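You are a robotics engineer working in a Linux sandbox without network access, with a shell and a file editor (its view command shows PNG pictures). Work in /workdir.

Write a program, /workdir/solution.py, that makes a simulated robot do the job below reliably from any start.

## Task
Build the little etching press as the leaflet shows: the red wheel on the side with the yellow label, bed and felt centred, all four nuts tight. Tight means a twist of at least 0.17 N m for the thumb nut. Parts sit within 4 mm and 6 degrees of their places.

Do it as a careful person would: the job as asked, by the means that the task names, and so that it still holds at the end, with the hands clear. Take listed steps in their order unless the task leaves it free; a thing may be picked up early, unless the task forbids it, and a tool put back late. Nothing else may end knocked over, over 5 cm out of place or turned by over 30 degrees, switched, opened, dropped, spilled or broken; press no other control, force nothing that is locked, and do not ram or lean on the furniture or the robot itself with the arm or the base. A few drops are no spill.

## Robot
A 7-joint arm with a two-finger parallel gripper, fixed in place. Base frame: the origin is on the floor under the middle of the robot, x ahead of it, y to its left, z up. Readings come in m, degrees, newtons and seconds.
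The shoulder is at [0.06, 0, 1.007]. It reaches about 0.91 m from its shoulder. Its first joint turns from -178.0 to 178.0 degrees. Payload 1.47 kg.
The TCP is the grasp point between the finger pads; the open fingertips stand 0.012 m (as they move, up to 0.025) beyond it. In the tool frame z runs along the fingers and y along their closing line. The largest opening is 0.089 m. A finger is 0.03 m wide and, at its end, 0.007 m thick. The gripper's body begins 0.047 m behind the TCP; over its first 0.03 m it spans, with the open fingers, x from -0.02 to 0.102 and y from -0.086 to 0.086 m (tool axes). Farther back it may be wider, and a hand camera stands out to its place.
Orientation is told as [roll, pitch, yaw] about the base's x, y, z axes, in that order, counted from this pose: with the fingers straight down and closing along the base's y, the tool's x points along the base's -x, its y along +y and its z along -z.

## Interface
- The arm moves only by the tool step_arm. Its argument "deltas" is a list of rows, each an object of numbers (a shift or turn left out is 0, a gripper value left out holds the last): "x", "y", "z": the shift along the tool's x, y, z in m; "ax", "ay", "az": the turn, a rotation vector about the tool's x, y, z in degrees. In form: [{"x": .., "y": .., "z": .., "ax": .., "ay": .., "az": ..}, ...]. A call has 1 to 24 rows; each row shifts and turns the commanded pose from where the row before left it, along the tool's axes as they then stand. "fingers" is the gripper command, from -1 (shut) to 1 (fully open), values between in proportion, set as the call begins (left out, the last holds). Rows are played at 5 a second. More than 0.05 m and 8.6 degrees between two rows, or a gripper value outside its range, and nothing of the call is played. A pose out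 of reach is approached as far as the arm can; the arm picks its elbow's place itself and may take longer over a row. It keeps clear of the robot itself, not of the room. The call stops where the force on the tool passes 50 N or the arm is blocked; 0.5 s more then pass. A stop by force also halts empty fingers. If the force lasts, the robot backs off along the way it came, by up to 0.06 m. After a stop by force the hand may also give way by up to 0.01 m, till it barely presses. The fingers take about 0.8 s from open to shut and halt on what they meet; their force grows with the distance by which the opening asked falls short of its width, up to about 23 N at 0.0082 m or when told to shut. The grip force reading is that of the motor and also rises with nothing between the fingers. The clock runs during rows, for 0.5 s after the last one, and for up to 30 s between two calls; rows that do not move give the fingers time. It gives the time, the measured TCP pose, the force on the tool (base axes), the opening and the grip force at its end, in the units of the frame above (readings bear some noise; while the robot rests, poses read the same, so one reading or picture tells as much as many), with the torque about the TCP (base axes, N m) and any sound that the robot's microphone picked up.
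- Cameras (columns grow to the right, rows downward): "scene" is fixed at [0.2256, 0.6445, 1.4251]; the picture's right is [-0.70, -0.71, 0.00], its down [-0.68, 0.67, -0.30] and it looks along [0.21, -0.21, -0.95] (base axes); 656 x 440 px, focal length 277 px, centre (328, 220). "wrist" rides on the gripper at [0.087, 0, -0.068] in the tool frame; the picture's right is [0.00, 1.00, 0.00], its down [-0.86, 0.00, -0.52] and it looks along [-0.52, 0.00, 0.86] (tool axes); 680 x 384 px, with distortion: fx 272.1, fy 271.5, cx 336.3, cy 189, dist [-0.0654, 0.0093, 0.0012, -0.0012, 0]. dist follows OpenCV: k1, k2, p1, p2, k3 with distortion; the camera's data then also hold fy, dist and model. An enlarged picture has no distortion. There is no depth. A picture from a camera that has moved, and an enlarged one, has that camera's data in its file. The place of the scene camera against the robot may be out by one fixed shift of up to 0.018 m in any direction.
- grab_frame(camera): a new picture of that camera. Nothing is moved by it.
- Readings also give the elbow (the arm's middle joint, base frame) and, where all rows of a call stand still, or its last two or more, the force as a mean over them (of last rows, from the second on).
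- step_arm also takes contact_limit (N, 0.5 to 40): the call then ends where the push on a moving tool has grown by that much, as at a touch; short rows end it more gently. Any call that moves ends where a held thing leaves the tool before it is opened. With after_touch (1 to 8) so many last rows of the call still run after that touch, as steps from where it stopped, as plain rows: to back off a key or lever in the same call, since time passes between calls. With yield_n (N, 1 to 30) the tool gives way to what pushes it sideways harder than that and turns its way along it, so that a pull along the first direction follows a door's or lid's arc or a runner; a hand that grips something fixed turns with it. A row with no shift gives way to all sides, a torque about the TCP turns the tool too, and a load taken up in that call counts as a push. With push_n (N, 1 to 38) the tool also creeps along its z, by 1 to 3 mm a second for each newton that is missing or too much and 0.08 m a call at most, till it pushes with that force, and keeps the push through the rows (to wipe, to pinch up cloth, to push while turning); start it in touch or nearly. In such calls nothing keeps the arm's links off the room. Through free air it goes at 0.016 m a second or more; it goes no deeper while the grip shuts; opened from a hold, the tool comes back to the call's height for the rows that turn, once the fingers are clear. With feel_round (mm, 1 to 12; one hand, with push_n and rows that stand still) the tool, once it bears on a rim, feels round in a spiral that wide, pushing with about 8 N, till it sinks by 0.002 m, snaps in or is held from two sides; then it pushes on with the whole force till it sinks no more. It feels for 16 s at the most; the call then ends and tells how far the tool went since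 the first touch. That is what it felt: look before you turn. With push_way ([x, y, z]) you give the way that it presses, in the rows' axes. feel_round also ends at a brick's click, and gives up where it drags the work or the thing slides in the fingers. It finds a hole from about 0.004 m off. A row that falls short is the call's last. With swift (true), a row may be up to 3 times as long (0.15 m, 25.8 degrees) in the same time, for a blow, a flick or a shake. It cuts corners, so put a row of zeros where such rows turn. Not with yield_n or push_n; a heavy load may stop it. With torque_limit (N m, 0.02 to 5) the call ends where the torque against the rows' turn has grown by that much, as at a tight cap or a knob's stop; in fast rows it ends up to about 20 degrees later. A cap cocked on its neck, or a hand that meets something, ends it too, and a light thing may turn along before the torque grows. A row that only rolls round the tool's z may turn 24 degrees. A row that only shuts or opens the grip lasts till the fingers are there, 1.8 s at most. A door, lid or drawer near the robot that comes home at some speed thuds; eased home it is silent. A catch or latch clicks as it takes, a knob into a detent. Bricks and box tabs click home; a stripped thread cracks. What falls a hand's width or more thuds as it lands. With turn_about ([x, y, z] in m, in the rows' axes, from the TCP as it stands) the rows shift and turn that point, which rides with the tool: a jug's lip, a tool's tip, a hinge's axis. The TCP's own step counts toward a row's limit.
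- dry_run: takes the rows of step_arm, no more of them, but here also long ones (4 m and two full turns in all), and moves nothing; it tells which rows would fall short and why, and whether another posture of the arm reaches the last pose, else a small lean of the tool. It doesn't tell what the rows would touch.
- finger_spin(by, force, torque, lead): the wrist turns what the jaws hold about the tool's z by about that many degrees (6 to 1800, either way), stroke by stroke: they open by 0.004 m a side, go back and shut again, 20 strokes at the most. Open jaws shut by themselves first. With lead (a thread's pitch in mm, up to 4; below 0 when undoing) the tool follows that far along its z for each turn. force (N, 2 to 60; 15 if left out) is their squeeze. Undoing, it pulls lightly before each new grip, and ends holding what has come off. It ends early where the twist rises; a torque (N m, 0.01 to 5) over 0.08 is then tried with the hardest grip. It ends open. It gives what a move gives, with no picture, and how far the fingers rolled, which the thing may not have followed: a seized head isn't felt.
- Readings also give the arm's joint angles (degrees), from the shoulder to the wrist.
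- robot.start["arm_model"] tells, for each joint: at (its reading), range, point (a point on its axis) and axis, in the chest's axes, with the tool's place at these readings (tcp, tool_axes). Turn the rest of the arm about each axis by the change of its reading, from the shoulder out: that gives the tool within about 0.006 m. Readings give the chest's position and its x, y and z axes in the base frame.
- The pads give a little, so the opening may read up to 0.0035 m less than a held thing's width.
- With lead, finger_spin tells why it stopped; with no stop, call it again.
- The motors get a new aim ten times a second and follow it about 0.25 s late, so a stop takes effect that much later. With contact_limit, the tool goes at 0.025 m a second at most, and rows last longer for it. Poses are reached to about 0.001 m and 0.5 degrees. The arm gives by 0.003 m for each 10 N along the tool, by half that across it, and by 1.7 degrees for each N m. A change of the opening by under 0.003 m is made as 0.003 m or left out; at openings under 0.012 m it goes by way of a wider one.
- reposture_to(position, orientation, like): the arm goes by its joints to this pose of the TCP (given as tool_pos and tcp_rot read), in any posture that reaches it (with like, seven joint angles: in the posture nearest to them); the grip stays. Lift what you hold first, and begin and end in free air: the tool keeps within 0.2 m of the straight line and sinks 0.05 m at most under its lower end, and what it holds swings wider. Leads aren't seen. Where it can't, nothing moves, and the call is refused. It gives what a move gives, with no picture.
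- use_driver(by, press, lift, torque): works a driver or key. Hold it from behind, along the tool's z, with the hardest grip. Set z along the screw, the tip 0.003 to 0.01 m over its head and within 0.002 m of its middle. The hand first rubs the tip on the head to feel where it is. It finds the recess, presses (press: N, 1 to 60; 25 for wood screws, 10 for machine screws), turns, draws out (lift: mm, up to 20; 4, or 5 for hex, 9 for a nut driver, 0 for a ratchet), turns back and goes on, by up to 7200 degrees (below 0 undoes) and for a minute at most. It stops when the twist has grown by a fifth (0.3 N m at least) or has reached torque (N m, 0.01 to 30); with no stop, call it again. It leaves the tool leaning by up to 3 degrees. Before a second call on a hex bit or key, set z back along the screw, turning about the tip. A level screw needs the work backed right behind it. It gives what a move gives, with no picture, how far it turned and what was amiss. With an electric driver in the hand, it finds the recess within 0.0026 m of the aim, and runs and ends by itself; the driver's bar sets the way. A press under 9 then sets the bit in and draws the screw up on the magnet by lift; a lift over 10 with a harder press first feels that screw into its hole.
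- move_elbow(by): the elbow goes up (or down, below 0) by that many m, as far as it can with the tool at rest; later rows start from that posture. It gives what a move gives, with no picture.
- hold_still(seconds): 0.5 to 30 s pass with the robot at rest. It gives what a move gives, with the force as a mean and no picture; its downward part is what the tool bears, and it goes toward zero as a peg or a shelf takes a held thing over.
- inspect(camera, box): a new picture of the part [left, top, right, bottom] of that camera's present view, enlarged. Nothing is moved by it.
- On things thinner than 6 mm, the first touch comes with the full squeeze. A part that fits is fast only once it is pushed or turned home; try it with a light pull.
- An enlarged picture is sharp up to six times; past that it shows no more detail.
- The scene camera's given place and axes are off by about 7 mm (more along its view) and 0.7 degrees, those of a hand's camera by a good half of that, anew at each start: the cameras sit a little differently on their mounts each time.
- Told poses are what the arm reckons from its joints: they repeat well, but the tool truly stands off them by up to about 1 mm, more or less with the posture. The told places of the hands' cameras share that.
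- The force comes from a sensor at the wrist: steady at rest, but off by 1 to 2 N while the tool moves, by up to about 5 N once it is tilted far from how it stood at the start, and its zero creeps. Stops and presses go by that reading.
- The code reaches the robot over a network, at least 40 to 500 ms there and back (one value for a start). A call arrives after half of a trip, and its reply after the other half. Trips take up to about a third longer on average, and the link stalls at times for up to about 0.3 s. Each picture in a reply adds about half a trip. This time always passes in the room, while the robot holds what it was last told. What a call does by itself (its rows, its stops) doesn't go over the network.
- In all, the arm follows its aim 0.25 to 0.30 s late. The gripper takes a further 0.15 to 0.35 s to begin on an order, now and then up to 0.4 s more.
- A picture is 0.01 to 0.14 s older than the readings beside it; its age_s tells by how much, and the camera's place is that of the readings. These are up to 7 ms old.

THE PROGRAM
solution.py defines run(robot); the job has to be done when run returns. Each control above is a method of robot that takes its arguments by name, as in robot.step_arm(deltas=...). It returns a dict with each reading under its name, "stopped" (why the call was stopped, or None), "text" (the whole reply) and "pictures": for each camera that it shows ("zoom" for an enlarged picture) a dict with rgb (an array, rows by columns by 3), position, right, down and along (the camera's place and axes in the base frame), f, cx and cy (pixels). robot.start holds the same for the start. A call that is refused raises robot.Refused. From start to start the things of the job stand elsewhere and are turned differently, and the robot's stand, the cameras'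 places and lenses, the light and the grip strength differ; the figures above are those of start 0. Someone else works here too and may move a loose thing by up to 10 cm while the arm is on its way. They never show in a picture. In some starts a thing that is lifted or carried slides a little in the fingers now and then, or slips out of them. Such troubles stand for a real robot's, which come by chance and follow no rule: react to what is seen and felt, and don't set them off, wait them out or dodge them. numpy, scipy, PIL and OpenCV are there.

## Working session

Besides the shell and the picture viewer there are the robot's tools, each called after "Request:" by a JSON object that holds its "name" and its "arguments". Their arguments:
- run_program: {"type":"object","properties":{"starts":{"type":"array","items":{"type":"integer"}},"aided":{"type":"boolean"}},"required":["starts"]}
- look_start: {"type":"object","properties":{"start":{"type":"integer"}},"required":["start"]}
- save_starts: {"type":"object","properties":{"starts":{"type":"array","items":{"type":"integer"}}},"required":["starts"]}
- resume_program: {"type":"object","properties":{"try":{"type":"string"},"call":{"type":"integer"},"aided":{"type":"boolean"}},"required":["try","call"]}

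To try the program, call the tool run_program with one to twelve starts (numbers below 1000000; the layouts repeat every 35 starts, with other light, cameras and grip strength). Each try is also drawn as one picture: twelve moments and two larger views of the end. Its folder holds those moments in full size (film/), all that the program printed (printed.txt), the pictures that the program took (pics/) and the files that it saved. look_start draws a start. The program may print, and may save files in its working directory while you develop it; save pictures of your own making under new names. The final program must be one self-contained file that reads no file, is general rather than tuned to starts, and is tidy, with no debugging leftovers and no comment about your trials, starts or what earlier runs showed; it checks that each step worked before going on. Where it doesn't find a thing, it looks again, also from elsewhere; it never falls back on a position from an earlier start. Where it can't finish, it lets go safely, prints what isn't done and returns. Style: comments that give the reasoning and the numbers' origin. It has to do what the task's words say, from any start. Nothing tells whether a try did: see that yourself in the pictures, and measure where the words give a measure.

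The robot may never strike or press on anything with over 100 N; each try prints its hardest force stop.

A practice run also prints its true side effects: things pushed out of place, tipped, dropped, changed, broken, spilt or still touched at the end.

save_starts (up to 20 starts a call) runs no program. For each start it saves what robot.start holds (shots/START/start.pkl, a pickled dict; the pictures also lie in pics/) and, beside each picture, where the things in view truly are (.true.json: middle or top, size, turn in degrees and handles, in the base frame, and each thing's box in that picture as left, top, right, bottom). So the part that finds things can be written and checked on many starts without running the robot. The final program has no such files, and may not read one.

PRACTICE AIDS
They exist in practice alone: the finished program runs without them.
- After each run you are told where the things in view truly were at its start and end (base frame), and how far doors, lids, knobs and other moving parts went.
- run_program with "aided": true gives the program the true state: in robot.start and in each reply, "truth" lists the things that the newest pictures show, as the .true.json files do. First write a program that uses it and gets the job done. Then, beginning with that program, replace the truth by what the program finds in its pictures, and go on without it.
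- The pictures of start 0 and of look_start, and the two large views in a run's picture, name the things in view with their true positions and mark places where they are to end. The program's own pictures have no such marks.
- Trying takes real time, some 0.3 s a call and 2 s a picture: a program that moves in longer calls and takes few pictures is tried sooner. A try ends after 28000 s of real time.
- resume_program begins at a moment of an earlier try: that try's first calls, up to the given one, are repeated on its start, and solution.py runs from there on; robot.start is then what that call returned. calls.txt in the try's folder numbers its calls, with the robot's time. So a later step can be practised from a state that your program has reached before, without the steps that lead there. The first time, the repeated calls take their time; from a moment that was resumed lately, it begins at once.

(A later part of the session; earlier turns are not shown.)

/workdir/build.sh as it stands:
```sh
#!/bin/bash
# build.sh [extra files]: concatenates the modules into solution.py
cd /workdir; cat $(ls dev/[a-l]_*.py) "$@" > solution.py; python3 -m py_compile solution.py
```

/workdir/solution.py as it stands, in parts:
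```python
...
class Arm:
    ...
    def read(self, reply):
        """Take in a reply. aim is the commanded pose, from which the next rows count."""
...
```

```bash
cd /workdir && grep -n -B32 -A12 "would not go in" runs/023_start77/log.txt | cut -c1-210 | head -90
```

```text
1-    38 frame True [339.82 456.37 743.52] (array([343.47, 458.89, 740.39]), -42.922142497807606, np.float64(0.6323591746023617)) mount [-0.56 -1.05  7.25] [ 0.16 -0.26  0.19] [5.12 0.16 0.3 ]
2-    62     survey frame 0.63 [344. 459. 796.] up [0. 0. 1.]
3-    62     survey leaflet 0.47 [409. 600. 872.] up [-0. -0.  1.]
4-    62     survey roller board 0.45 [115. 598. 756.] up [-0. -0.  1.]
5-    62     survey fittings board 0.44 [466. 252. 749.] up [-0. -0.  1.]
6-    62     survey drive roller 0.57 [146. 436. 759.] up [-0.22  0.5  -0.84]
7-    62     survey bed 0.53 [141. 669. 757.] up [0.03 0.04 1.  ]
8-    62     survey felt 0.64 [ 47. 614. 758.] up [ 0. -0. -1.]
9-    62     survey top roller 0.50 [113. 550. 769.] up [-0. -0.  1.]
10-    62     survey yoke bar 0.64 [552. 263. 761.] up [-0.02 -0.01 -1.  ]
11-    62     survey yoke bar 0.58 [477. 338. 761.] up [-0.  0. -1.]
12-    62     survey pressure block 0.58 [519. 237. 756.] up [-0.  0.  1.]
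13-    62     survey pressure block 0.54 [677. 236. 748.] up [0. 0. 1.]
14-    62     survey thumb nut 0.64 [564. 116. 748.] up [0. 0. 1.]
15-    62     survey thumb nut 0.59 [349. 337. 748.] up [-0.  0.  1.]
16-    62     survey bearing 0.59 [467. 194. 757.] up [0. 0. 1.]
17-    62     survey thumb nut 0.58 [419. 211. 756.] up [0. 0. 1.]
18-    62     survey bearing 0.57 [479. 285. 756.] up [-0.  0.  1.]
19-    62     survey thumb nut 0.57 [364. 265. 756.] up [-0.  0.  1.]
20-    62     missing [] pic 2
21-    62 == seat 0 bearing 1 cpu 81
22-   106   examine bearing 0.78 moved [-0.3  1.  -0.2] F[216.6 -34.4   7.5] up[ 0. -0.  1.] yaw -21.6 err [-0.3  0.2  0. ] true tilt 0 yaw -65.0 frame [0. 0. 0.] -0.00 pic 3
23-   106   plan bearing 2 c4.0 w17 tip[2.5 0.  8.3] lean 0 0 lift 12
24-   134   grip 16.8 off [-0.36 -0.47 -0.1 ] F [-0.3 -0.3 -0.3] j [ 50.7  24.2 -16.9 119.7  11.   37.6  91.4]
25-   141   in hand [0.01 0.07 1.92] [0.25 2.81 0.01] 0.67 err [-0.7  0.5 -0.5] true tilt 0 yaw -43.0 goal [-0.6   0.45  0.  ] pic 4
26-   141   PLACE FAILED
27-   141   plan bearing 60 c0.2 w17 tip[ 3.   0.1 10.2] lean False 2 lift 0
28-   149   in hand [-0.01  0.06 -0.1 ] [ 0.16 -2.39  0.04] 0.76 err [ 0.1 -0.6  0.3] true tilt 3 yaw 0.0 goal [0. 0. 0.] pic 5
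29-   154      play 1.5 stopped in row 6: the force on the tool changed by as much a F [0.1 0.1 0.3] M [ 0.   -0.01  0.01] F[185.9 -66.1   7.7] up[-0. -0.  1.] yaw 43.0
30-   154   lowered, left -0.2
31:   160 MISHAP in advance : the bearing would not go in
32-   178     missing [] pic 7
33-   178 == seat 0 bearing 2 cpu 91
34-   192   examine bearing 0.74 moved [-0.1  0.5 -0.7] F[ 270.7 -109.6    7.3] up[ 0. -0.  1.] yaw -32.6 err [-0.2 -0.4 -0.1] true tilt 0 yaw -76.0 frame [0. 0. 0.] -0.00 pic 8
35-   192   plan bearing 2 c3.9 w17 tip[-0.   0.   8.3] lean 0 0 lift 12
36-   216   grip 17.2 off [-0.67  0.08  0.09] F [-0.1 -0.3 -0.4] j [ 22.   15.    3.4 132.8  -1.4  32.1 -77.4]
37-   225   in hand [0.01 0.03 1.64] [ 0.13 -0.46  0.02] 0.73 err [ 0.5 -1.1 -0.6] true tilt 1 yaw -43.0 goal [0.12 0.01 0.  ] pic 9
38-   238      play 1.5  F [ 0.1 -0.2 -0.6] M [0.03 0.01 0.  ] F[ 0.2 37.2 32.2] up[-0.  0.  1.] yaw -0.0
39-   238   lowered, left -0.3
40-   246 == seat 0 bearing 3 cpu 98
41-   258   examine bearing 0.72 moved [-0.3 -0.3  0. ] F[ 0.  36.9 21.5] up[ 0. -0.  1.] yaw 179.0 err [-0.7 -0.8 -0.1] true tilt 0 yaw -44.0 frame [-0.06 -0.26  0.05] 0.05 pic 10
42-   258 == seat 1 bearing 1 cpu 100
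43-   271   examine bearing 0.74 moved [ 0.6 -0.1 -0.2] F[186.8 -66.3   7.5] up[ 0. -0.  1.] yaw -136.9 err [-0.2 -0.6  0.1] true tilt 0 yaw 0.0 frame [0. 0. 0.] 0.00 pic 11
```

```bash
cd /workdir && cat dev/f_world.py dev/h_plan.py
```

```text
# ---------------------------------------------------------------------------
# What is known of the bench, and moving clear of it
# ---------------------------------------------------------------------------
class Seat:
    """A part's place in the frame's axes. It may be let go up to drop mm above it."""

    def __init__(self, shape, x, y, z, drop):
        self.shape, self.pose, self.drop = shape, shift(x, y, z), drop


# The leaflet's steps in their order. Each height is the sum of the parts below.
# The slot is deeper than the fingers are long, so a bearing slides the last bit by
# itself; and the lips beside the bed keep the fingers from going all the way down.
# The nuts go on crosswise, so that each yoke bar is soon held.
SEATS = [
    *(Seat(BEARING, 0, y, SLOT_Z, 12) for y in (CHEEK_Y, -CHEEK_Y)),
    Seat(DRIVE, 0, 0, 33.5, 2),
    Seat(BED, 0, 0, REST_Z, 6),
    Seat(FELT, 0, 0, 52.5, 6),
    Seat(ROLLER, 0, 0, 68.5, 2),
    *(Seat(BLOCK, 0, y, 76.5, 4) for y in (CHEEK_Y, -CHEEK_Y)),
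    *(Seat(YOKE, 0, y, POST_Z, 4) for y in (CHEEK_Y, -CHEEK_Y)),
    *(Seat(NUT, i * STUD_X, j * CHEEK_Y, 101, 0) for i, j in ((1, 1), (-1, -1), (1, -1), (-1, 1))),
]

# Where the boards' risers and cradles take the larger parts.
HOMES = {BED: (ROLLER_BOARD, [(-30, 69.5, RISER_Z)]), FELT: (ROLLER_BOARD, [(-60, -35, RISER_Z)]),
         ROLLER: (ROLLER_BOARD, [(32, -35, 30)]), DRIVE: (ROLLER_BOARD, [(88, -15, 38)]),
         YOKE: (FITTINGS_BOARD, [(-53, 70, RISER_Z), (53, 70, RISER_Z)])}


class Thing:
    """A shape at a pose; it unpacks as that pair."""

    def __init__(self, shape, T, score=0.0):
        self.shape, self.pose, self.score = shape, T, score
        self.seat = None  # the seat that it has been seen in
        self.width = None  # the width by which it is held
        self.tight = False
        self.tries = 0

    def __iter__(self):
        return iter((self.shape, self.pose))

    @property
    def middle(self):
        return apply(self.pose, self.shape.middle)

    def distance(self, points, reach):
        return self.shape.distance(apply(inv(self.pose), points), reach)

    def offset(self, goal):
        """By how many mm and degrees it is off that pose, as far as its symmetry lets one tell."""
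        shape, local = self.shape, inv(goal) @ self.pose
        degrees = min(gap(local, S)[1] if shape.axis is None else angle((local @ S)[:3, :3] @ shape.axis, shape.axis)
                      for S in shape.twins)
        return np.linalg.norm(apply(local, shape.middle) - shape.middle), degrees


def clearance(body, T, things, reach):
    """The distance from the body at T to the nearest of the things, up to reach."""
    least = reach
    for shape, U in things:
        local = inv(T) @ U
        if body.distance(apply(local, [shape.middle]), shape.radius + reach)[0] < shape.radius + reach - 0.1:
            least = min(least, body.distance(apply(local, shape.cloud), reach).min(),
                        shape.distance(apply(inv(local), body.corners), reach).min())
    return least


class World:
    """The things found so far."""

    def __init__(self):
        self.bench = 750.0  # a usual table height, till the frame has been measured
        self.top = None  # the bench top's corners in the leaflet's axes
        self.fixtures = {}  # the frame, the leaflet and the boards, by shape
        self.parts = []
        self.load = None  # the part in the jaws, with its pose in tool axes
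        self.blocked = []  # tool poses on the way to which the hand has met something unknown

    @property
    def frame(self):
        return self.fixtures[FRAME].pose

    def things(self, but=None):
        return [thing for thing in (*self.fixtures.values(), *self.parts) if thing is not but]

    def loose(self, but=None):
        return [part for part in self.parts if not part.seat and part is not but]

    def missing(self, shape):
        known = [part for part in (*self.parts, self.load) if part and part.shape is shape]
        return sum(seat.shape is shape for seat in SEATS) - len(known)

    def homes(self, shape):
        """The poses in which the boards take that shape, once they have been found."""
        board, spots = HOMES.get(shape, (None, ()))
        return [self.fixtures[board].pose @ shift(*spot) for spot in spots if board in self.fixtures]

    def on_bench(self, shape, T):
        """Whether a part could lie there: over the bench top, and not behind the leaflet."""
        leaflet, corners = self.fixtures[LEAFLET].pose, apply(T, shape.corners)
        middle = apply(inv(leaflet) @ T, shape.middle)[:2]
        return ((middle > self.top.min(0)[:2]).all() and (middle < self.top.max(0)[:2]).all()
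                and corners[:, 2].min() > self.bench - 8
                and in_sight(corners + 3 * Z, apply(leaflet, (0, -300, 300)), [(LEAFLET, leaflet)]).all())

    def move_frame(self, T):
        change = T @ inv(self.frame)
        self.fixtures[FRAME].pose = T
        for part in self.parts:
            if part.seat:
                part.pose = change @ part.pose

    def room(self, body, T, reach, but=None):
        """How far the body at T is from the bench and from all things on it, up to reach."""
        return min(apply(T, body.corners)[:, 2].min() - self.bench, clearance(body, T, self.things(but), reach))

    def over(self, shape, T, but):
        """A loose part that keeps the shape from going straight up from T or down to it, if any."""
        points = np.vstack([apply(shift(z=rise) @ T, shape.cloud) for rise in (5, 12, 25, 45, 70)])
        for other in self.loose(but):
            if other.distance(points, 1).min() < -1.5:
                return other
        return None


class Pilot:
    """Moves the hand, and what it holds, clear of all known things."""

    def __init__(self, arm, world):
        self.arm, self.world = arm, world

    def bodies(self, tool, opening=None):
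        load = self.world.load
        return [(hand(opening or round(self.arm.opening)), tool)] + ([(load.shape, tool @ load.pose)] if load else [])

    def room(self, tool, reach, opening=None):
        return min(self.world.room(body, T, reach) for body, T in self.bodies(tool, opening))

    def lifted(self, tool, height):
        """The pose raised, if need be, till nothing of the hand is under that height above the bench."""
        lowest = min(apply(T, body.corners)[:, 2].min() for body, T in self.bodies(tool))
        return shift(z=max(0, self.world.bench + height - lowest)) @ tool

    def hover(self, tool, margin, opening=None):
        """The lowest pose straight over that one which can be reached from above with margin to spare."""
        rise = self.lifted(tool, STUD_Z + 10 + margin)[2, 3] - tool[2, 3]
        while rise > 0:
            spare = self.room(shift(z=rise) @ tool, margin + 20, opening) - margin
            if spare < 1:
                break
            rise = max(0, rise - spare)
        return shift(z=rise) @ tool

    def cruising(self, tool):
        """The pose raised to a height at which the hand may travel.

        The empty hand stays above the frame's height, in case something has been
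        moved. A load is carried low, so that it does not go far if it slips.
        Till the leaflet is found, the hand stays above that too.
        """
        tool = self.lifted(tool, 300 if LEAFLET not in self.world.fixtures else 65 if self.world.load else 120)
        while (room := self.room(tool, 18)) < 17:
            tool = shift(z=max(17 - room, 6)) @ tool
        return tool

    def travel(self, goal):
        """Go up, across and down to the goal."""
        arm = self.arm
        arm.raise_elbow()
        path = arm.swing(goal)
        heights = maximum_filter1d([self.cruising(T)[2, 3] for T in path], 3)
        path[:, 2, 3] = np.minimum(np.maximum.accumulate(heights), np.maximum.accumulate(heights[::-1])[::-1])
        # What has been raised out of reach is drawn in toward the shoulder.
        for _ in range(10):
            far = np.isnan(arm.solve(path)[:, 0])
            path[far, :2, 3] += 8 * unit(arm.shoulder[:2] - path[far, :2, 3])
        # A pose given twice makes a row of rest, which keeps the arm from cutting that corner.
        self.go([path[0], *path, path[-1], goal], 20 if self.world.load else 40)

    def go(self, poses, stride):
        """Move through free air, and make sure that the hand has got there."""
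        arm = self.arm
        for _ in range(3):
            arm.play(poses, stride)
            self.check_load()
            if arm.stopped:
                raise Mishap(f"a move was stopped ({arm.stopped})", arm.tool[:3, 3])
            distance, degrees = gap(arm.tool, poses[-1])
            if distance < 1.2 and degrees < 0.7:
                return
            arm.aim, poses, stride = arm.tool, poses[-1:], 10
        if distance > 4 or degrees > 3:
            raise Mishap("the arm fell short of a pose", arm.tool[:3, 3])

    def check_load(self):
        """Raise a Mishap, and forget the load, if it has left the jaws."""
        arm, part = self.arm, self.world.load
        if part and ("left the tool" in arm.stopped or arm.opening < part.width - 4.5):
            self.world.load = None
            raise Mishap(f"the {part.shape.name} slipped from the jaws", arm.tool[:3, 3])

    def withdraw(self):
        """Draw the open jaws back along themselves, rise till there is room, and open them wide."""
        arm = self.arm
        if self.room(arm.tool, 12, WIDE) < 12:
            arm.play([arm.aim @ shift(z=-25)], stride=4, settle=0, contact_limit=10)
            arm.play([self.hover(arm.aim, 12, WIDE)], stride=5, settle=0, contact_limit=10)
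        if arm.opening < WIDE - 3:
            arm.fingers(WIDE)


# ---------------------------------------------------------------------------
# Planning how to take a part and where to put it. Every choice has a cost,
# about 1 for each thing that makes it somewhat less sure.
# ---------------------------------------------------------------------------
PLAY = 7  # the jaws open by this much more than a part's width
APPROACH = 55  # the hand comes in along its fingers from this far back
ROOMY = 8  # more clearance than this makes no difference
WOUND_BACK = -60  # the last joint's angle from which a long stroke on a nut stays clear of its stop at 178
Move = collections.namedtuple("Move", "cost start grasp width goal lift")


@functools.lru_cache(None)
def jaws_at_work(width):
    """The room that the hand takes up as it opens from that width and shuts again."""
    return Solids([np.vstack(pair) for pair in zip(hand(width).each, hand(width + PLAY).each)])


@functools.lru_cache(None)
def probes(width):
    """The few points of the working hand that are likeliest to touch something."""
    tip, y = fingertip(width), width / 2
    jaws = [box((-13.5, -5, 5, 13.5), (y + 2.2, y + 7.1), [tip]), box((-14.6, 14.6), [y], [tip - 1.5]),
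            box((-15.8, 15.8), [y + 7.1 + PLAY / 2], tip - np.array([3, 14, 30])), box((-20, 20), [y + 45], [tip - 47])]
    return np.vstack(mirrored(jaws, Y) + [box((68, 103), (-22, 22), [-50]), box((-60, -40), (-19, 0, 19), [-77])])


@functools.lru_cache(None)
def grasps(shape):
    """All fair ways to hold the shape: tool poses in its axes, widths and costs.

    A grasp is better the deeper the pads bite, and the less the part's weight, or
    a push of 2 N at its middle, tries to turn it between them.
    """
    found = []
    for across, width in zip(np.eye(3), shape.widths):
        if not width:
            continue
        points = box(*[[middle] if flat else np.linspace(low + 0.2, high - 0.2, int(min(high - low, 40) * 1.3) | 1)
                       for low, high, middle, flat in zip(shape.low, shape.high, shape.middle, across)])
        # The pads touch where the shape is just that wide.
        touch = [(shape.distance(points + side * (width / 2 - 0.15)) < 0)
                 & (shape.distance(points + side * (width / 2 + 1)) > 0) for side in (across, -across)]
        patch = points[touch[0] & touch[1]]
        centre = (patch.min(0) + patch.max(0)) / 2
        least = min(4, 0.3 * np.sort(np.ptp(patch, axis=0))[1])
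        # The hand may also be rolled by half a turn, unless spinning a round shape comes to the same.
        rolls = [(1, 1, 1), (-1, -1, 1)][:2 if shape.axis is None or across @ shape.axis else 1]
        for degrees in np.arange(0, 360, 7.5):
            along = apply(turn(across, degrees), np.roll(across, 1))
            R = np.array([np.cross(across, along), across, along]).T
            x, _, z = ((patch - centre) @ R).T
            steps = int((np.abs(x).max() + 8) / 2.5)
            for offset in 2.5 * np.arange(-steps, steps + 1):
                under = np.abs(x - offset) < 14.6
                if not under.any():
                    continue
                ends = z[under].min() + np.array([0.9, 1.6, 2.4, 3.4, 4.6, 6, 7.5, 9, 12, 15])
                side, front = 14.6 - np.abs(x[under] - offset), ends[:, None] - z[under]
                corner = 2.6 - np.hypot(2.6 - side, 2.6 - front)  # the pad's corners are rounded
                depth = np.where(np.maximum(side, front) < 2.6, corner, np.minimum(side, front))
                share = (depth > 0) / np.maximum((depth > 0).sum(1, keepdims=True), 1)
                spots = np.c_[x[under], z[under]]
                lever = np.linalg.norm(share @ spots, axis=1)
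                spread = np.sqrt(np.maximum(share @ (spots ** 2).sum(1) - lever ** 2, 0))
                bites = depth.max(1)
                costs = (8 / (np.minimum(bites, 9) + 0.5) + 0.15 * (shape.weight + 2) * lever / (spread + 2)
                         + 0.02 * (np.abs(share @ x[under] - offset) + ends - z[under].min()))
                found += [(pose(R * roll, centre + R @ (offset, 0, end + 1.5 - fingertip(width))), width, cost)
                          for end, cost, bite in zip(ends, costs, bites) if bite > least and cost < 10
                          for roll in rolls]
    return tuple(np.array(column) for column in zip(*found))


def can_screw(tools):
    """Which grasps hold a nut from above, along its axis."""
    return (tools[:, 2, 2] < -0.9999) & (np.abs(tools[:, :2, 3]).max(1) < 0.5)


def lean_cost(up):
    """The cost of a hand whose fingers point that much upward; -1 is straight down."""
    lean = np.degrees(np.arccos(np.clip(-up, -1, 1)))
    return np.where(lean < 66, lean / 100 + (lean / 42) ** 2, np.inf)


def crowding(room):
    return np.where(room > 0.15, 1.5 / (np.maximum(room, 0) + 0.3), np.inf)


def squared(shape, T):
    """The pose of a round shape, turned about its axis till the jaws can close level on it."""
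    if shape.axis is None:
        return T
    across = np.eye(3)[np.flatnonzero(shape.widths)[0]]
    up = T[2, :3]
    return T @ turn(shape.axis, np.degrees(np.arctan2(-across @ up, np.cross(shape.axis, across) @ up)))


def alike(shape, T):
    """All poses in which the shape looks as it does at T."""
    return (T @ shape.twins[:, None] @ shape.spins).reshape(-1, 4, 4)


def lying(shape, down):
    """Poses in which the shape stands on z = 0 so that it comes to rest with that direction down.

    To turn a part over, the hand has to lean so far that it helps to set the part
    down on an edge, from which it settles by itself.
    """
    level, found = aligning(down, -Z), []
    for axis, lean in [(X, 0)] + [(axis, 22) for axis in (X, -X, Y, -Y)]:
        T = turn(axis, lean) @ level @ shift(*-shape.middle)
        corners = apply(T, shape.corners)
        edge = corners[corners[:, 2].argmin()]
        if not lean or (edge @ np.cross(axis, Z) > 2 and shape.radius < 25):
            found += [turn(Z, a) @ shift(z=-edge[2]) @ T for a in range(0, 360, 30)]
    return np.array(found)


class Planner:
    def __init__(self, arm, world):
        self.arm, self.world = arm, world

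    def rough_costs(self, tools, widths, part):
        """For many poses of the working hand, a lower bound of the cost; and the part of it that is exact."""
        world, flat = self.world, tools.reshape(-1, 4, 4)
        widths = np.repeat(widths, tools.shape[1])
        posture, room = lean_cost(flat[:, 2, 2]), np.zeros(len(flat))
        for width in np.unique(widths):
            index = np.flatnonzero((widths == width) & np.isfinite(posture))
            points = probes(width) @ flat[index, :3, :3].transpose(0, 2, 1) + flat[index, None, :3, 3]
            least = np.minimum(points[..., 2].min(1, initial=np.inf) - world.bench, ROOMY)
            for shape, T in world.things(part):
                apart = np.linalg.norm(flat[index, :3, 3] - apply(T, shape.middle), axis=1)
                near = (least > 0) & (apart < shape.radius + 130)
                distance = shape.distance(apply(inv(T), points[near].reshape(-1, 3)), ROOMY)
                least[near] = np.minimum(least[near], distance.reshape(-1, points.shape[1]).min(1))
            room[index] = least
        index = np.flatnonzero(np.isfinite(crowding(room)))
        # The hand comes and goes from behind and above, where the arm's reach is shorter.
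        above = flat[index] @ shift(z=-APPROACH)
        above[:, 2, 3] = np.maximum(above[:, 2, 3], world.bench + 165)
        posture[index] += 2 * np.maximum(self.arm.strain(flat[index]), self.arm.strain(above)) ** 2
        for T in world.blocked:
            alike_turned = np.einsum("nij,ij->n", flat[:, :3, :3], T[:3, :3]) > 2.93  # within 15 degrees
            posture += 2 * (alike_turned & (np.linalg.norm(flat[:, :3, 3] - T[:3, 3], axis=1) < 25))
        return (posture + crowding(room)).reshape(tools.shape[:2]), posture.reshape(tools.shape[:2])

    def release(self, tool, width, part, drop):
        """The least cost, and the height for it, of working the jaws up to drop mm over that pose."""
        best = np.inf, 0
        for lift in range(drop + 1):
            if 0.12 * lift + crowding(ROOMY) < best[0]:
                room = self.world.room(jaws_at_work(width), shift(z=lift) @ tool, ROOMY, part)
                best = min(best, (0.12 * lift + crowding(room), lift))
        return best

    def cheapest(self, poses, bounds, postures, grasp, width, part, drop):
        """The cost, the pose and the lift that are best for this grasp among the part's poses."""
        best = np.inf, None, 0
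        for k in np.argsort(bounds)[:6]:
            if bounds[k] < best[0]:
                cost, lift = self.release(poses[k] @ grasp, width, part, drop)
                if cost + postures[k] < best[0]:
                    best = cost + postures[k], poses[k], lift
        return best

    def plan(self, part, goals, drop, screw=False):
        """The best Move that takes the part to one of the goals, or None.

        Grasps are tried in the order of their lower bounds, till none can do better. The
        fingers come down by touch, so a grasp may reach 1 mm into what the part lies on.
        """
        shape, held = part.shape, part is self.world.load
        if held:
            tools, widths, costs, starts = inv(part.pose)[None], np.array([part.width]), np.zeros(1), goals[:0]
        else:
            tools, widths, costs = grasps(shape)
            starts = squared(shape, part.pose) @ shape.spins
            costs = np.where(can_screw(tools) | (not screw), costs, np.inf)
        bounds = costs + sum(lean_cost((poses[:, 2, :3] @ tools[:, :3, 2].T).min(0)) + crowding(ROOMY)
                             for poses in (starts, goals) if len(poses))
        order, best = np.argsort(bounds), Move(np.inf, *[None] * 5)
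        for batch in np.array_split(order, len(order) * (len(starts) + len(goals)) // 8000 + 1):
            batch = batch[bounds[batch] < best.cost]
            if not len(batch):
                break
            put, put_posture = self.rough_costs(shift(z=drop) @ goals @ tools[batch, None], widths[batch], part)
            fit_to_put = np.isfinite(put.min(1))
            batch, put, put_posture = batch[fit_to_put], put[fit_to_put], put_posture[fit_to_put]
            take, take_posture = self.rough_costs(shift(z=1) @ starts @ tools[batch, None], widths[batch], part)
            totals = costs[batch] + put.min(1) + (0 if held else take.min(1))
            for k in np.argsort(totals)[:60]:
                if totals[k] > best.cost - 0.05 or np.isinf(totals[k]):
                    break
                grasp, width = tools[batch[k]], widths[batch[k]]
                if not held and clearance(hand(width + PLAY), grasp, [(shape, np.eye(4))], ROOMY) < 2.5:
                    continue
                first, start = 0, None
                if not held:
                    first, start, _ = self.cheapest(starts, take[k], take_posture[k], grasp, width, part, 1)
                if costs[batch[k]] + first + put[k].min() < best.cost:
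                    second, goal, lift = self.cheapest(goals, put[k], put_posture[k], grasp, width, part, drop)
                    if costs[batch[k]] + first + second < best.cost:
                        best = Move(costs[batch[k]] + first + second, start, grasp, width, goal, lift)
        return best if np.isfinite(best.cost) else None

    def to_seat(self, part, seat):
        """The Move that puts the part in its seat. A nut gets there with the wrist wound back."""
        move = self.plan(part, alike(part.shape, self.world.frame @ seat.pose), seat.drop, part.shape is NUT)
        if move and part.shape is NUT:
            roll = self.arm.solve((move.goal @ move.grasp)[None])[0, 6]
            move = move._replace(goal=move.goal @ turn(Z, roll - WOUND_BACK))
        return move

    def hindrance(self, part, seat):
        """A loose neighbour that can be put aside, and without which the part could go straight to its seat."""
        for other in self.world.loose(part):
            if other.tries < 2 and clearance(*part, [other], 40) < 40 and not self.world.over(*other, other):
                without = copy.copy(self.world)
                without.parts = [p for p in without.parts if p is not other]
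                helps = not without.over(*part, part) and Planner(self.arm, without).to_seat(part, seat)
                if helps and self.aside(other):
                    return other
        return None

    def free_spots(self, part, least=5):
        """The three best places with least mm of room all round, on the fittings board or on the bare bench."""
        world, radius = self.world, part.shape.radius
        # The bench's ends may not have been seen, but it surely reaches as far as the things that stand on it.
        leaflet = world.fixtures[LEAFLET].pose
        extent = np.vstack([apply(inv(leaflet) @ T, shape.corners) for shape, T in world.fixtures.values()])
        (left, near, _), (right, _, _) = extent.min(0) + radius + 10, extent.max(0) - radius - 10
        levels = [apply(world.fixtures[FITTINGS_BOARD].pose, box(range(-80, 81, 5), range(-75, 76, 5), [BOARD_Z])),
                  apply(leaflet, box(np.arange(left, right, 8), np.arange(near, 0, 8), [0]))]
        points = np.vstack([apply(T, shape.cloud) for shape, T in world.things(part)])
        room = np.concatenate([KDTree(points[np.abs(points[:, 2] - spots[0, 2] - 78) < 75, :2]).query(spots[:, :2])[0]
                               for spots in levels]) - radius
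        spots = np.vstack(levels)
        # The arm is most at ease about half a metre from its shoulder.
        merit = (np.minimum(room, 45) + 2 * (spots[:, 2] - world.bench)
                 - 0.15 * np.abs(np.linalg.norm((spots - self.arm.shoulder)[:, :2], axis=1) - 500))
        merit[room < least] = -np.inf
        for _ in range(3):
            if np.isfinite(merit.max()):
                spot = spots[merit.argmax()]
                merit[np.linalg.norm(spots - spot, axis=1) < 40] = -np.inf
                yield spot

    def aside(self, part):
        """A Move that puts the part down where it is easy to take, the right way up if that can be done."""
        shape, world = part.shape, self.world
        choices = [alike(shape, T) for T in world.homes(shape) if clearance(shape, T, world.loose(part), 5) > 4]
        spots = list(self.free_spots(part))
        for rests in (shape.rests[:1], shape.rests[1:-1], shape.rests[1:][-1:]):
            if len(rests):
                choices += [shift(*spot) @ np.vstack([lying(shape, down) for down in rests]) for spot in spots]
        return next((move for goals in choices if (move := self.plan(part, goals, 4))), None)
```

```bash
cd /workdir && ./build.sh dev/x_debug.py && python -c "import ast;ast.parse(open('solution.py').read())" && grep -c INJECT solution.py; cat dev/rep.sh
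```

```text
0
#!/bin/bash
# rep.sh RUN: short report of each start of a run
for d in /workdir/runs/$1_start*; do echo "## $(basename $d): $(tail -1 $d/log.txt) | $(tail -1 $d/printed.txt | cut -c1-150)"; grep -E "MISHAP|INJECT|CUT|FAILED|clear away|ABORT|Error|joints |SOUND|missing \['" $d/log.txt | cut -c1-150 | head -${2:-14}; done
```

Request:
{"name": "run_program", "arguments": {"starts": [85,86,88,89,105,108,114,115], "aided": false}}

```text
start 85: the program ran to its end; ended at 1981 s after 584 calls; force stops 0; side effects: none; picture: runs/024_start85/film.png
truly, at the start (base frame, m): press frame middle [0.303, 0.425, 0.795], turned -60.0 degrees; drive roller middle [0.167, 0.523, 0.778], turned -43.0 degrees; press bed middle [0.145, 0.673, 0.76], turned -43.0 degrees; felt pad middle [0.052, 0.616, 0.758], turned -43.0 degrees; top roller middle [0.058, 0.553, 0.761], turned -132.0 degrees; brass bearing middle [0.412, 0.31, 0.756], turned -45.0 degrees; pressure block middle [0.505, 0.256, 0.756], turned 152.0 degrees; yoke bar middle [0.477, 0.339, 0.761], turned -45.0 degrees; brass bearing middle [0.448, 0.273, 0.756], turned -45.0 degrees; pressure block middle [0.612, 0.181, 0.748], turned 61.0 degrees; yoke bar middle [0.552, 0.264, 0.761], turned -45.0 degrees; thumb nut middle [0.348, 0.267, 0.755], turned 164.0 degrees; thumb nut middle [0.402, 0.228, 0.755], turned -45.0 degrees; thumb nut middle [0.454, 0.206, 0.755], turned 140.0 degrees; thumb nut middle [0.516, 0.199, 0.755], turned 18.0 degrees; fittings board middle [0.465, 0.252, 0.748], turned -45.0 degrees
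truly, at the end (base frame, m): press frame middle [0.303, 0.425, 0.795], turned -60.0 degrees; drive roller middle [0.294, 0.42, 0.774], turned -61.0 degrees; press bed middle [0.303, 0.424, 0.79], turned -60.0 degrees; felt pad middle [0.303, 0.425, 0.794], turned -60.0 degrees; top roller middle [0.303, 0.425, 0.809], turned 119.0 degrees; pressure block middle [0.335, 0.443, 0.824], turned 119.0 degrees; yoke bar middle [0.336, 0.443, 0.837], turned -60.0 degrees; brass bearing middle [0.271, 0.406, 0.77], turned -61.0 degrees; pressure block middle [0.271, 0.407, 0.824], turned 119.0 degrees; yoke bar middle [0.271, 0.406, 0.837], turned -60.0 degrees; thumb nut middle [0.349, 0.42, 0.849], turned -120.0 degrees; thumb nut middle [0.258, 0.43, 0.849], turned 47.0 degrees; thumb nut middle [0.284, 0.383, 0.849], turned -138.0 degrees; thumb nut middle [0.322, 0.467, 0.849], turned 113.0 degrees; press leaflet middle [0.454, 0.581, 0.873], turned -45.0 degrees; roller board middle [0.12, 0.601, 0.756], turned -43.0 degrees
Looking again: the bearing slipped from the jaws.
The press is built.

start 86: the program ran to its end; ended at 1786 s after 534 calls; force stops 0; side effects: none; picture: runs/024_start86/film.png
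truly, at the start (base frame, m): press frame middle [0.385, 0.453, 0.795], turned -42.0 degrees; drive roller middle [0.233, 0.518, 0.778], turned -45.0 degrees; press bed middle [0.217, 0.67, 0.76], turned -45.0 degrees; felt pad middle [0.122, 0.617, 0.758], turned -45.0 degrees; top roller middle [0.187, 0.552, 0.77], turned -45.0 degrees; brass bearing middle [0.482, 0.31, 0.756], turned -45.0 degrees; pressure block middle [0.516, 0.273, 0.756], turned -161.0 degrees; yoke bar middle [0.547, 0.339, 0.761], turned -45.0 degrees; brass bearing middle [0.641, 0.301, 0.755], turned -81.0 degrees; pressure block middle [0.619, 0.128, 0.748], turned 178.0 degrees; yoke bar middle [0.622, 0.264, 0.761], turned -45.0 degrees; thumb nut middle [0.46, 0.229, 0.755], turned 100.0 degrees; thumb nut middle [0.401, 0.314, 0.747], turned 111.0 degrees; thumb nut middle [0.511, 0.189, 0.755], turned -45.0 degrees; thumb nut middle [0.731, 0.264, 0.747], turned -42.0 degrees; fittings board middle [0.535, 0.252, 0.748], turned -45.0 degrees
truly, at the end (base frame, m): press frame middle [0.385, 0.453, 0.795], turned -42.0 degrees; drive roller middle [0.378, 0.446, 0.774], turned -42.0 degrees; press bed middle [0.385, 0.453, 0.79], turned -42.0 degrees; felt pad middle [0.385, 0.454, 0.794], turned 139.0 degrees; top roller middle [0.385, 0.453, 0.809], turned -42.0 degrees; brass bearing middle [0.409, 0.481, 0.77], turned -42.0 degrees; pressure block middle [0.41, 0.481, 0.824], turned -42.0 degrees; yoke bar middle [0.408, 0.481, 0.837], turned -42.0 degrees; pressure block middle [0.361, 0.426, 0.824], turned 138.0 degrees; yoke bar middle [0.36, 0.426, 0.837], turned -42.0 degrees; thumb nut middle [0.34, 0.444, 0.849], turned -155.0 degrees; thumb nut middle [0.43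, 0.463, 0.849], turned -100.0 degrees; thumb nut middle [0.38, 0.408, 0.849], turned 47.0 degrees; thumb nut middle [0.389, 0.499, 0.849], turned 152.0 degrees; press leaflet middle [0.525, 0.581, 0.873], turned -45.0 degrees; roller board middle [0.189, 0.599, 0.756], turned -45.0 degrees
The press is built.

start 88: the program ran to its end; ended at 1996 s after 607 calls; force stops 0; side effects: none; picture: runs/024_start88/film.png
truly, at the start (base frame, m): press frame middle [0.21, 0.483, 0.795], turned -131.0 degrees; drive roller middle [0.119, 0.546, 0.778], turned -48.0 degrees; press bed middle [0.112, 0.698, 0.76], turned -48.0 degrees; felt pad middle [0.014, 0.65, 0.758], turned -48.0 degrees; top roller middle [0.009, 0.588, 0.761], turned 52.0 degrees; brass bearing middle [0.373, 0.368, 0.756], turned -139.0 degrees; pressure block middle [0.45, 0.271, 0.756], turned -45.0 degrees; yoke bar middle [0.441, 0.375, 0.761], turned -45.0 degrees; brass bearing middle [0.395, 0.317, 0.756], turned -139.0 degrees; pressure block middle [0.604, 0.324, 0.748], turned 116.0 degrees; yoke bar middle [0.516, 0.3, 0.761], turned -45.0 degrees; thumb nut middle [0.337, 0.31, 0.755], turned 100.0 degrees; thumb nut middle [0.366, 0.263, 0.755], turned -45.0 degrees; thumb nut middle [0.405, 0.225, 0.755], turned -45.0 degrees; thumb nut middle [0.538, 0.143, 0.747], turned 145.0 degrees; roller board middle [0.08, 0.629, 0.756], turned -48.0 degrees
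truly, at the end (base frame, m): press frame middle [0.21, 0.483, 0.795], turned -131.0 degrees; drive roller middle [0.203, 0.489, 0.774], turned -131.0 degrees; press bed middle [0.21, 0.482, 0.79], turned -131.0 degrees; felt pad middle [0.21, 0.482, 0.794], turned 49.0 degrees; top roller middle [0.211, 0.481, 0.809], turned -131.0 degrees; brass bearing middle [0.238, 0.458, 0.77], turned -131.0 degrees; pressure block middle [0.238, 0.458, 0.824], turned 49.0 degrees; yoke bar middle [0.238, 0.458, 0.837], turned 49.0 degrees; pressure block middle [0.183, 0.507, 0.824], turned -131.0 degrees; yoke bar middle [0.182, 0.507, 0.837], turned 48.0 degrees; thumb nut middle [0.22, 0.438, 0.849], turned -174.0 degrees; thumb nut middle [0.2, 0.527, 0.849], turned 41.0 degrees; thumb nut middle [0.164, 0.487, 0.849], turned 41.0 degrees; thumb nut middle [0.256, 0.479, 0.849], turned -146.0 degrees; press leaflet middle [0.419, 0.616, 0.873], turned -45.0 degrees; roller board middle [0.08, 0.629, 0.756], turned -48.0 degrees
Looking again: the jaws did not get the bearing.
Looking again: the bed would not go in.
The press is built.

start 89: the program ran to its end; ended at 1945 s after 613 calls; force stops 0; side effects: none; picture: runs/024_start89/film.png
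truly, at the start (base frame, m): press frame middle [0.32, 0.519, 0.795], turned -41.0 degrees; drive roller middle [0.168, 0.59, 0.778], turned -41.0 degrees; press bed middle [0.141, 0.739, 0.76], turned -41.0 degrees; felt pad middle [0.05, 0.679, 0.758], turned -41.0 degrees; top roller middle [0.057, 0.613, 0.761], turned -138.0 degrees; brass bearing middle [0.393, 0.274, 0.756], turned 105.0 degrees; pressure block middle [0.449, 0.391, 0.756], turned 153.0 degrees; yoke bar middle [0.477, 0.41, 0.761], turned -45.0 degrees; brass bearing middle [0.448, 0.344, 0.756], turned -45.0 degrees; pressure block middle [0.544, 0.143, 0.748], turned -76.0 degrees; yoke bar middle [0.552, 0.335, 0.761], turned -45.0 degrees; thumb nut middle [0.373, 0.37, 0.755], turned 15.0 degrees; thumb nut middle [0.408, 0.32, 0.755], turned -118.0 degrees; thumb nut middle [0.427, 0.247, 0.755], turned 65.0 degrees; thumb nut middle [0.626, 0.248, 0.747], turned 66.0 degrees; roller board middle [0.118, 0.667, 0.756], turned -41.0 degrees
truly, at the end (base frame, m): press frame middle [0.32, 0.519, 0.795], turned -41.0 degrees; drive roller middle [0.313, 0.511, 0.774], turned -41.0 degrees; press bed middle [0.32, 0.52, 0.79], turned -41.0 degrees; felt pad middle [0.321, 0.519, 0.794], turned 140.0 degrees; top roller middle [0.321, 0.52, 0.809], turned 139.0 degrees; brass bearing middle [0.297, 0.491, 0.77], turned 139.0 degrees; pressure block middle [0.344, 0.547, 0.824], turned 139.0 degrees; yoke bar middle [0.344, 0.547, 0.837], turned -40.0 degrees; brass bearing middle [0.344, 0.547, 0.77], turned -41.0 degrees; pressure block middle [0.296, 0.491, 0.824], turned -41.0 degrees; yoke bar middle [0.296, 0.491, 0.837], turned -41.0 degrees; thumb nut middle [0.365, 0.53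, 0.849], turned 118.0 degrees; thumb nut middle [0.276, 0.509, 0.849], turned -1.0 degrees; thumb nut middle [0.317, 0.474, 0.849], turned 176.0 degrees; thumb nut middle [0.324, 0.565, 0.849], turned 139.0 degrees; press leaflet middle [0.461, 0.651, 0.873], turned -45.0 degrees
Looking again: the thumb nut slipped from the jaws.
The press is built.

start 105: the program ran to its end; ended at 2000 s after 641 calls; force stops 0; side effects: none; picture: runs/024_start105/film.png
truly, at the start (base frame, m): press frame middle [0.364, 0.51, 0.795], turned 133.0 degrees; drive roller middle [0.233, 0.589, 0.778], turned -45.0 degrees; press bed middle [0.217, 0.74, 0.76], turned -45.0 degrees; felt pad middle [0.131, 0.7, 0.758], turned -62.0 degrees; top roller middle [0.144, 0.613, 0.761], turned -31.0 degrees; brass bearing middle [0.46, 0.431, 0.748], turned -36.0 degrees; pressure block middle [0.486, 0.374, 0.756], turned -68.0 degrees; yoke bar middle [0.547, 0.41, 0.761], turned -45.0 degrees; brass bearing middle [0.519, 0.344, 0.756], turned -45.0 degrees; pressure block middle [0.628, 0.199, 0.748], turned -163.0 degrees; yoke bar middle [0.622, 0.335, 0.761], turned -45.0 degrees; thumb nut middle [0.434, 0.336, 0.755], turned -45.0 degrees; thumb nut middle [0.467, 0.278, 0.755], turned 97.0 degrees; thumb nut middle [0.514, 0.249, 0.755], turned -4.0 degrees; thumb nut middle [0.586, 0.224, 0.755], turned 79.0 degrees; fittings board middle [0.535, 0.323, 0.748], turned -45.0 degrees
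truly, at the end (base frame, m): press frame middle [0.364, 0.51, 0.795], turned 133.0 degrees; drive roller middle [0.371, 0.517, 0.774], turned 133.0 degrees; press bed middle [0.364, 0.51, 0.79], turned -47.0 degrees; felt pad middle [0.363, 0.51, 0.794], turned -47.0 degrees; top roller middle [0.364, 0.511, 0.809], turned -47.0 degrees; brass bearing middle [0.336, 0.485, 0.77], turned -47.0 degrees; pressure block middle [0.336, 0.485, 0.824], turned 133.0 degrees; yoke bar middle [0.336, 0.485, 0.837], turned -47.0 degrees; pressure block middle [0.39, 0.536, 0.824], turned -47.0 degrees; yoke bar middle [0.39, 0.536, 0.837], turned -47.0 degrees; thumb nut middle [0.318, 0.505, 0.849], turned -52.0 degrees; thumb nut middle [0.409, 0.516, 0.849], turned -96.0 degrees; thumb nut middle [0.372, 0.555, 0.849], turned 15.0 degrees; thumb nut middle [0.355, 0.465, 0.849], turned -114.0 degrees; roller board middle [0.189, 0.669, 0.756], turned -45.0 degrees; press leaflet middle [0.525, 0.652, 0.873], turned -45.0 degrees
Looking again: the yoke bar slipped from the jaws.
Looking again: the thumb nut slipped from the jaws.
The press is built.

start 108: the program ran to its end; ended at 2339 s after 726 calls; force stops 0; side effects: none; picture: runs/024_start108/film.png
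truly, at the start (base frame, m): press frame middle [0.371, 0.424, 0.795], turned -50.0 degrees; drive roller middle [0.223, 0.4, 0.762], turned -153.0 degrees; press bed middle [0.182, 0.634, 0.76], turned -45.0 degrees; felt pad middle [0.093, 0.587, 0.758], turned -58.0 degrees; top roller middle [0.143, 0.58, 0.765], turned -157.0 degrees; brass bearing middle [0.455, 0.291, 0.756], turned 57.0 degrees; pressure block middle [0.52, 0.201, 0.756], turned -45.0 degrees; yoke bar middle [0.512, 0.304, 0.761], turned -45.0 degrees; brass bearing middle [0.481, 0.221, 0.756], turned 88.0 degrees; pressure block middle [0.615, 0.163, 0.752], turned 136.0 degrees; yoke bar middle [0.587, 0.229, 0.761], turned -45.0 degrees; thumb nut middle [0.365, 0.284, 0.747], turned -131.0 degrees; thumb nut middle [0.437, 0.192, 0.755], turned -45.0 degrees; thumb nut middle [0.475, 0.154, 0.755], turned -45.0 degrees; thumb nut middle [0.554, 0.155, 0.755], turned -81.0 degrees; fittings board middle [0.5, 0.217, 0.748], turned -45.0 degrees
truly, at the end (base frame, m): press frame middle [0.371, 0.424, 0.795], turned -50.0 degrees; drive roller middle [0.363, 0.417, 0.774], turned -51.0 degrees; press bed middle [0.372, 0.423, 0.79], turned -51.0 degrees; felt pad middle [0.372, 0.422, 0.794], turned 130.0 degrees; top roller middle [0.372, 0.424, 0.809], turned 130.0 degrees; brass bearing middle [0.4, 0.447, 0.77], turned 129.0 degrees; pressure block middle [0.4, 0.447, 0.824], turned -50.0 degrees; yoke bar middle [0.4, 0.448, 0.837], turned -50.0 degrees; pressure block middle [0.343, 0.4, 0.824], turned -50.0 degrees; yoke bar middle [0.342, 0.4, 0.837], turned -50.0 degrees; thumb nut middle [0.417, 0.426, 0.849], turned 28.0 degrees; thumb nut middle [0.325, 0.421,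 0.849], turned 46.0 degrees; thumb nut middle [0.36, 0.379, 0.849], turned 37.0 degrees; thumb nut middle [0.382, 0.468, 0.849], turned -3.0 degrees; press leaflet middle [0.482, 0.56, 0.873], turned -44.0 degrees; fittings board middle [0.5, 0.217, 0.748], turned -45.0 degrees
Looking again: the bearing slipped from the jaws.
Looking again: the bearing slipped from the jaws.
Looking again: the felt would not go in.
The press is built.

start 114: the program ran to its end; ended at 1801 s after 519 calls; force stops 0; side effects: none; picture: runs/024_start114/film.png
truly, at the start (base frame, m): press frame middle [0.329, 0.526, 0.795], turned -41.0 degrees; drive roller middle [0.171, 0.586, 0.778], turned -43.0 degrees; press bed middle [0.151, 0.737, 0.76], turned -43.0 degrees; felt pad middle [0.107, 0.634, 0.798], turned 133.0 degrees; top roller middle [0.107, 0.64, 0.761], turned -41.0 degrees; brass bearing middle [0.305, 0.366, 0.748], turned -17.0 degrees; pressure block middle [0.494, 0.295, 0.756], turned 22.0 degrees; yoke bar middle [0.477, 0.41, 0.761], turned -45.0 degrees; brass bearing middle [0.448, 0.344, 0.756], turned -45.0 degrees; pressure block middle [0.63, 0.384, 0.748], turned 87.0 degrees; yoke bar middle [0.552, 0.335, 0.761], turned -45.0 degrees; thumb nut middle [0.366, 0.37, 0.755], turned -62.0 degrees; thumb nut middle [0.402, 0.298, 0.755], turned -45.0 degrees; thumb nut middle [0.44, 0.26, 0.755], turned -45.0 degrees; thumb nut middle [0.498, 0.218, 0.755], turned -10.0 degrees; fittings board middle [0.465, 0.323, 0.748], turned -45.0 degrees
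truly, at the end (base frame, m): press frame middle [0.329, 0.526, 0.795], turned -41.0 degrees; drive roller middle [0.322, 0.518, 0.774], turned -41.0 degrees; press bed middle [0.329, 0.526, 0.79], turned 139.0 degrees; felt pad middle [0.329, 0.525, 0.794], turned 139.0 degrees; top roller middle [0.33, 0.527, 0.809], turned -41.0 degrees; pressure block middle [0.353, 0.554, 0.824], turned -41.0 degrees; yoke bar middle [0.352, 0.554, 0.837], turned -41.0 degrees; brass bearing middle [0.304, 0.498, 0.77], turned 139.0 degrees; pressure block middle [0.305, 0.498, 0.824], turned -41.0 degrees; yoke bar middle [0.304, 0.498, 0.837], turned -41.0 degrees; thumb nut middle [0.374, 0.536, 0.849], turned -7.0 degrees; thumb nut middle [0.284, 0.516, 0.849], turned 6.0 degrees; thumb nut middle [0.325, 0.48, 0.849], turned 24.0 degrees; thumb nut middle [0.333, 0.571, 0.849], turned 52.0 degrees; press leaflet middle [0.382, 0.73, 0.873], turned -45.0 degrees; roller board middle [0.125, 0.665, 0.756], turned -43.0 degrees
The press is built.

start 115: the program ran to its end; ended at 2221 s after 780 calls; force stops 0; side effects: none; picture: runs/024_start115/film.png
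truly, at the start (base frame, m): press frame middle [0.508, 0.19, 0.795], turned -93.0 degrees; drive roller middle [0.431, 0.348, 0.778], turned -87.0 degrees; press bed middle [0.52, 0.471, 0.76], turned -87.0 degrees; felt pad middle [0.414, 0.495, 0.758], turned -87.0 degrees; top roller middle [0.419, 0.403, 0.77], turned -87.0 degrees; brass bearing middle [0.433, -0.043, 0.756], turned 173.0 degrees; pressure block middle [0.574, -0.045, 0.748], turned -70.0 degrees; yoke bar middle [0.527, 0.003, 0.761], turned -90.0 degrees; brass bearing middle [0.485, -0.101, 0.756], turned -159.0 degrees; pressure block middle [0.512, -0.213, 0.748], turned 27.0 degrees; yoke bar middle [0.527, -0.103, 0.761], turned -90.0 degrees; thumb nut middle [0.373, 0.067, 0.751], turned -35.0 degrees; thumb nut middle [0.395, -0.023, 0.755], turned -90.0 degrees; thumb nut middle [0.395, -0.077, 0.755], turned -90.0 degrees; thumb nut middle [0.428, -0.222, 0.747], turned 45.0 degrees; fittings board middle [0.457, -0.05, 0.748], turned -90.0 degrees
truly, at the end (base frame, m): press frame middle [0.508, 0.19, 0.795], turned -93.0 degrees; drive roller middle [0.498, 0.19, 0.774], turned -92.0 degrees; press bed middle [0.508, 0.19, 0.79], turned -93.0 degrees; felt pad middle [0.508, 0.189, 0.794], turned 88.0 degrees; top roller middle [0.508, 0.189, 0.809], turned -93.0 degrees; pressure block middle [0.471, 0.191, 0.824], turned -93.0 degrees; yoke bar middle [0.545, 0.188, 0.837], turned -93.0 degrees; brass bearing middle [0.471, 0.191, 0.77], turned 88.0 degrees; pressure block middle [0.545, 0.188, 0.824], turned 87.0 degrees; yoke bar middle [0.471, 0.191, 0.837], turned -92.0 degrees; thumb nut middle [0.544, 0.161, 0.849], turned 103.0 degrees; thumb nut middle [0.472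, 0.218, 0.849], turned 23.0 degrees; thumb nut middle [0.546, 0.215, 0.849], turned -103.0 degrees; thumb nut middle [0.47, 0.164, 0.849], turned 127.0 degrees; press leaflet middle [0.682, 0.19, 0.873], turned -90.0 degrees; roller board middle [0.452, 0.437, 0.756], turned -87.0 degrees
Looking again: the felt would not go in.
Looking again: the felt would not go in.
Looking again: the thumb nut slipped from the jaws.
The press is built.
```

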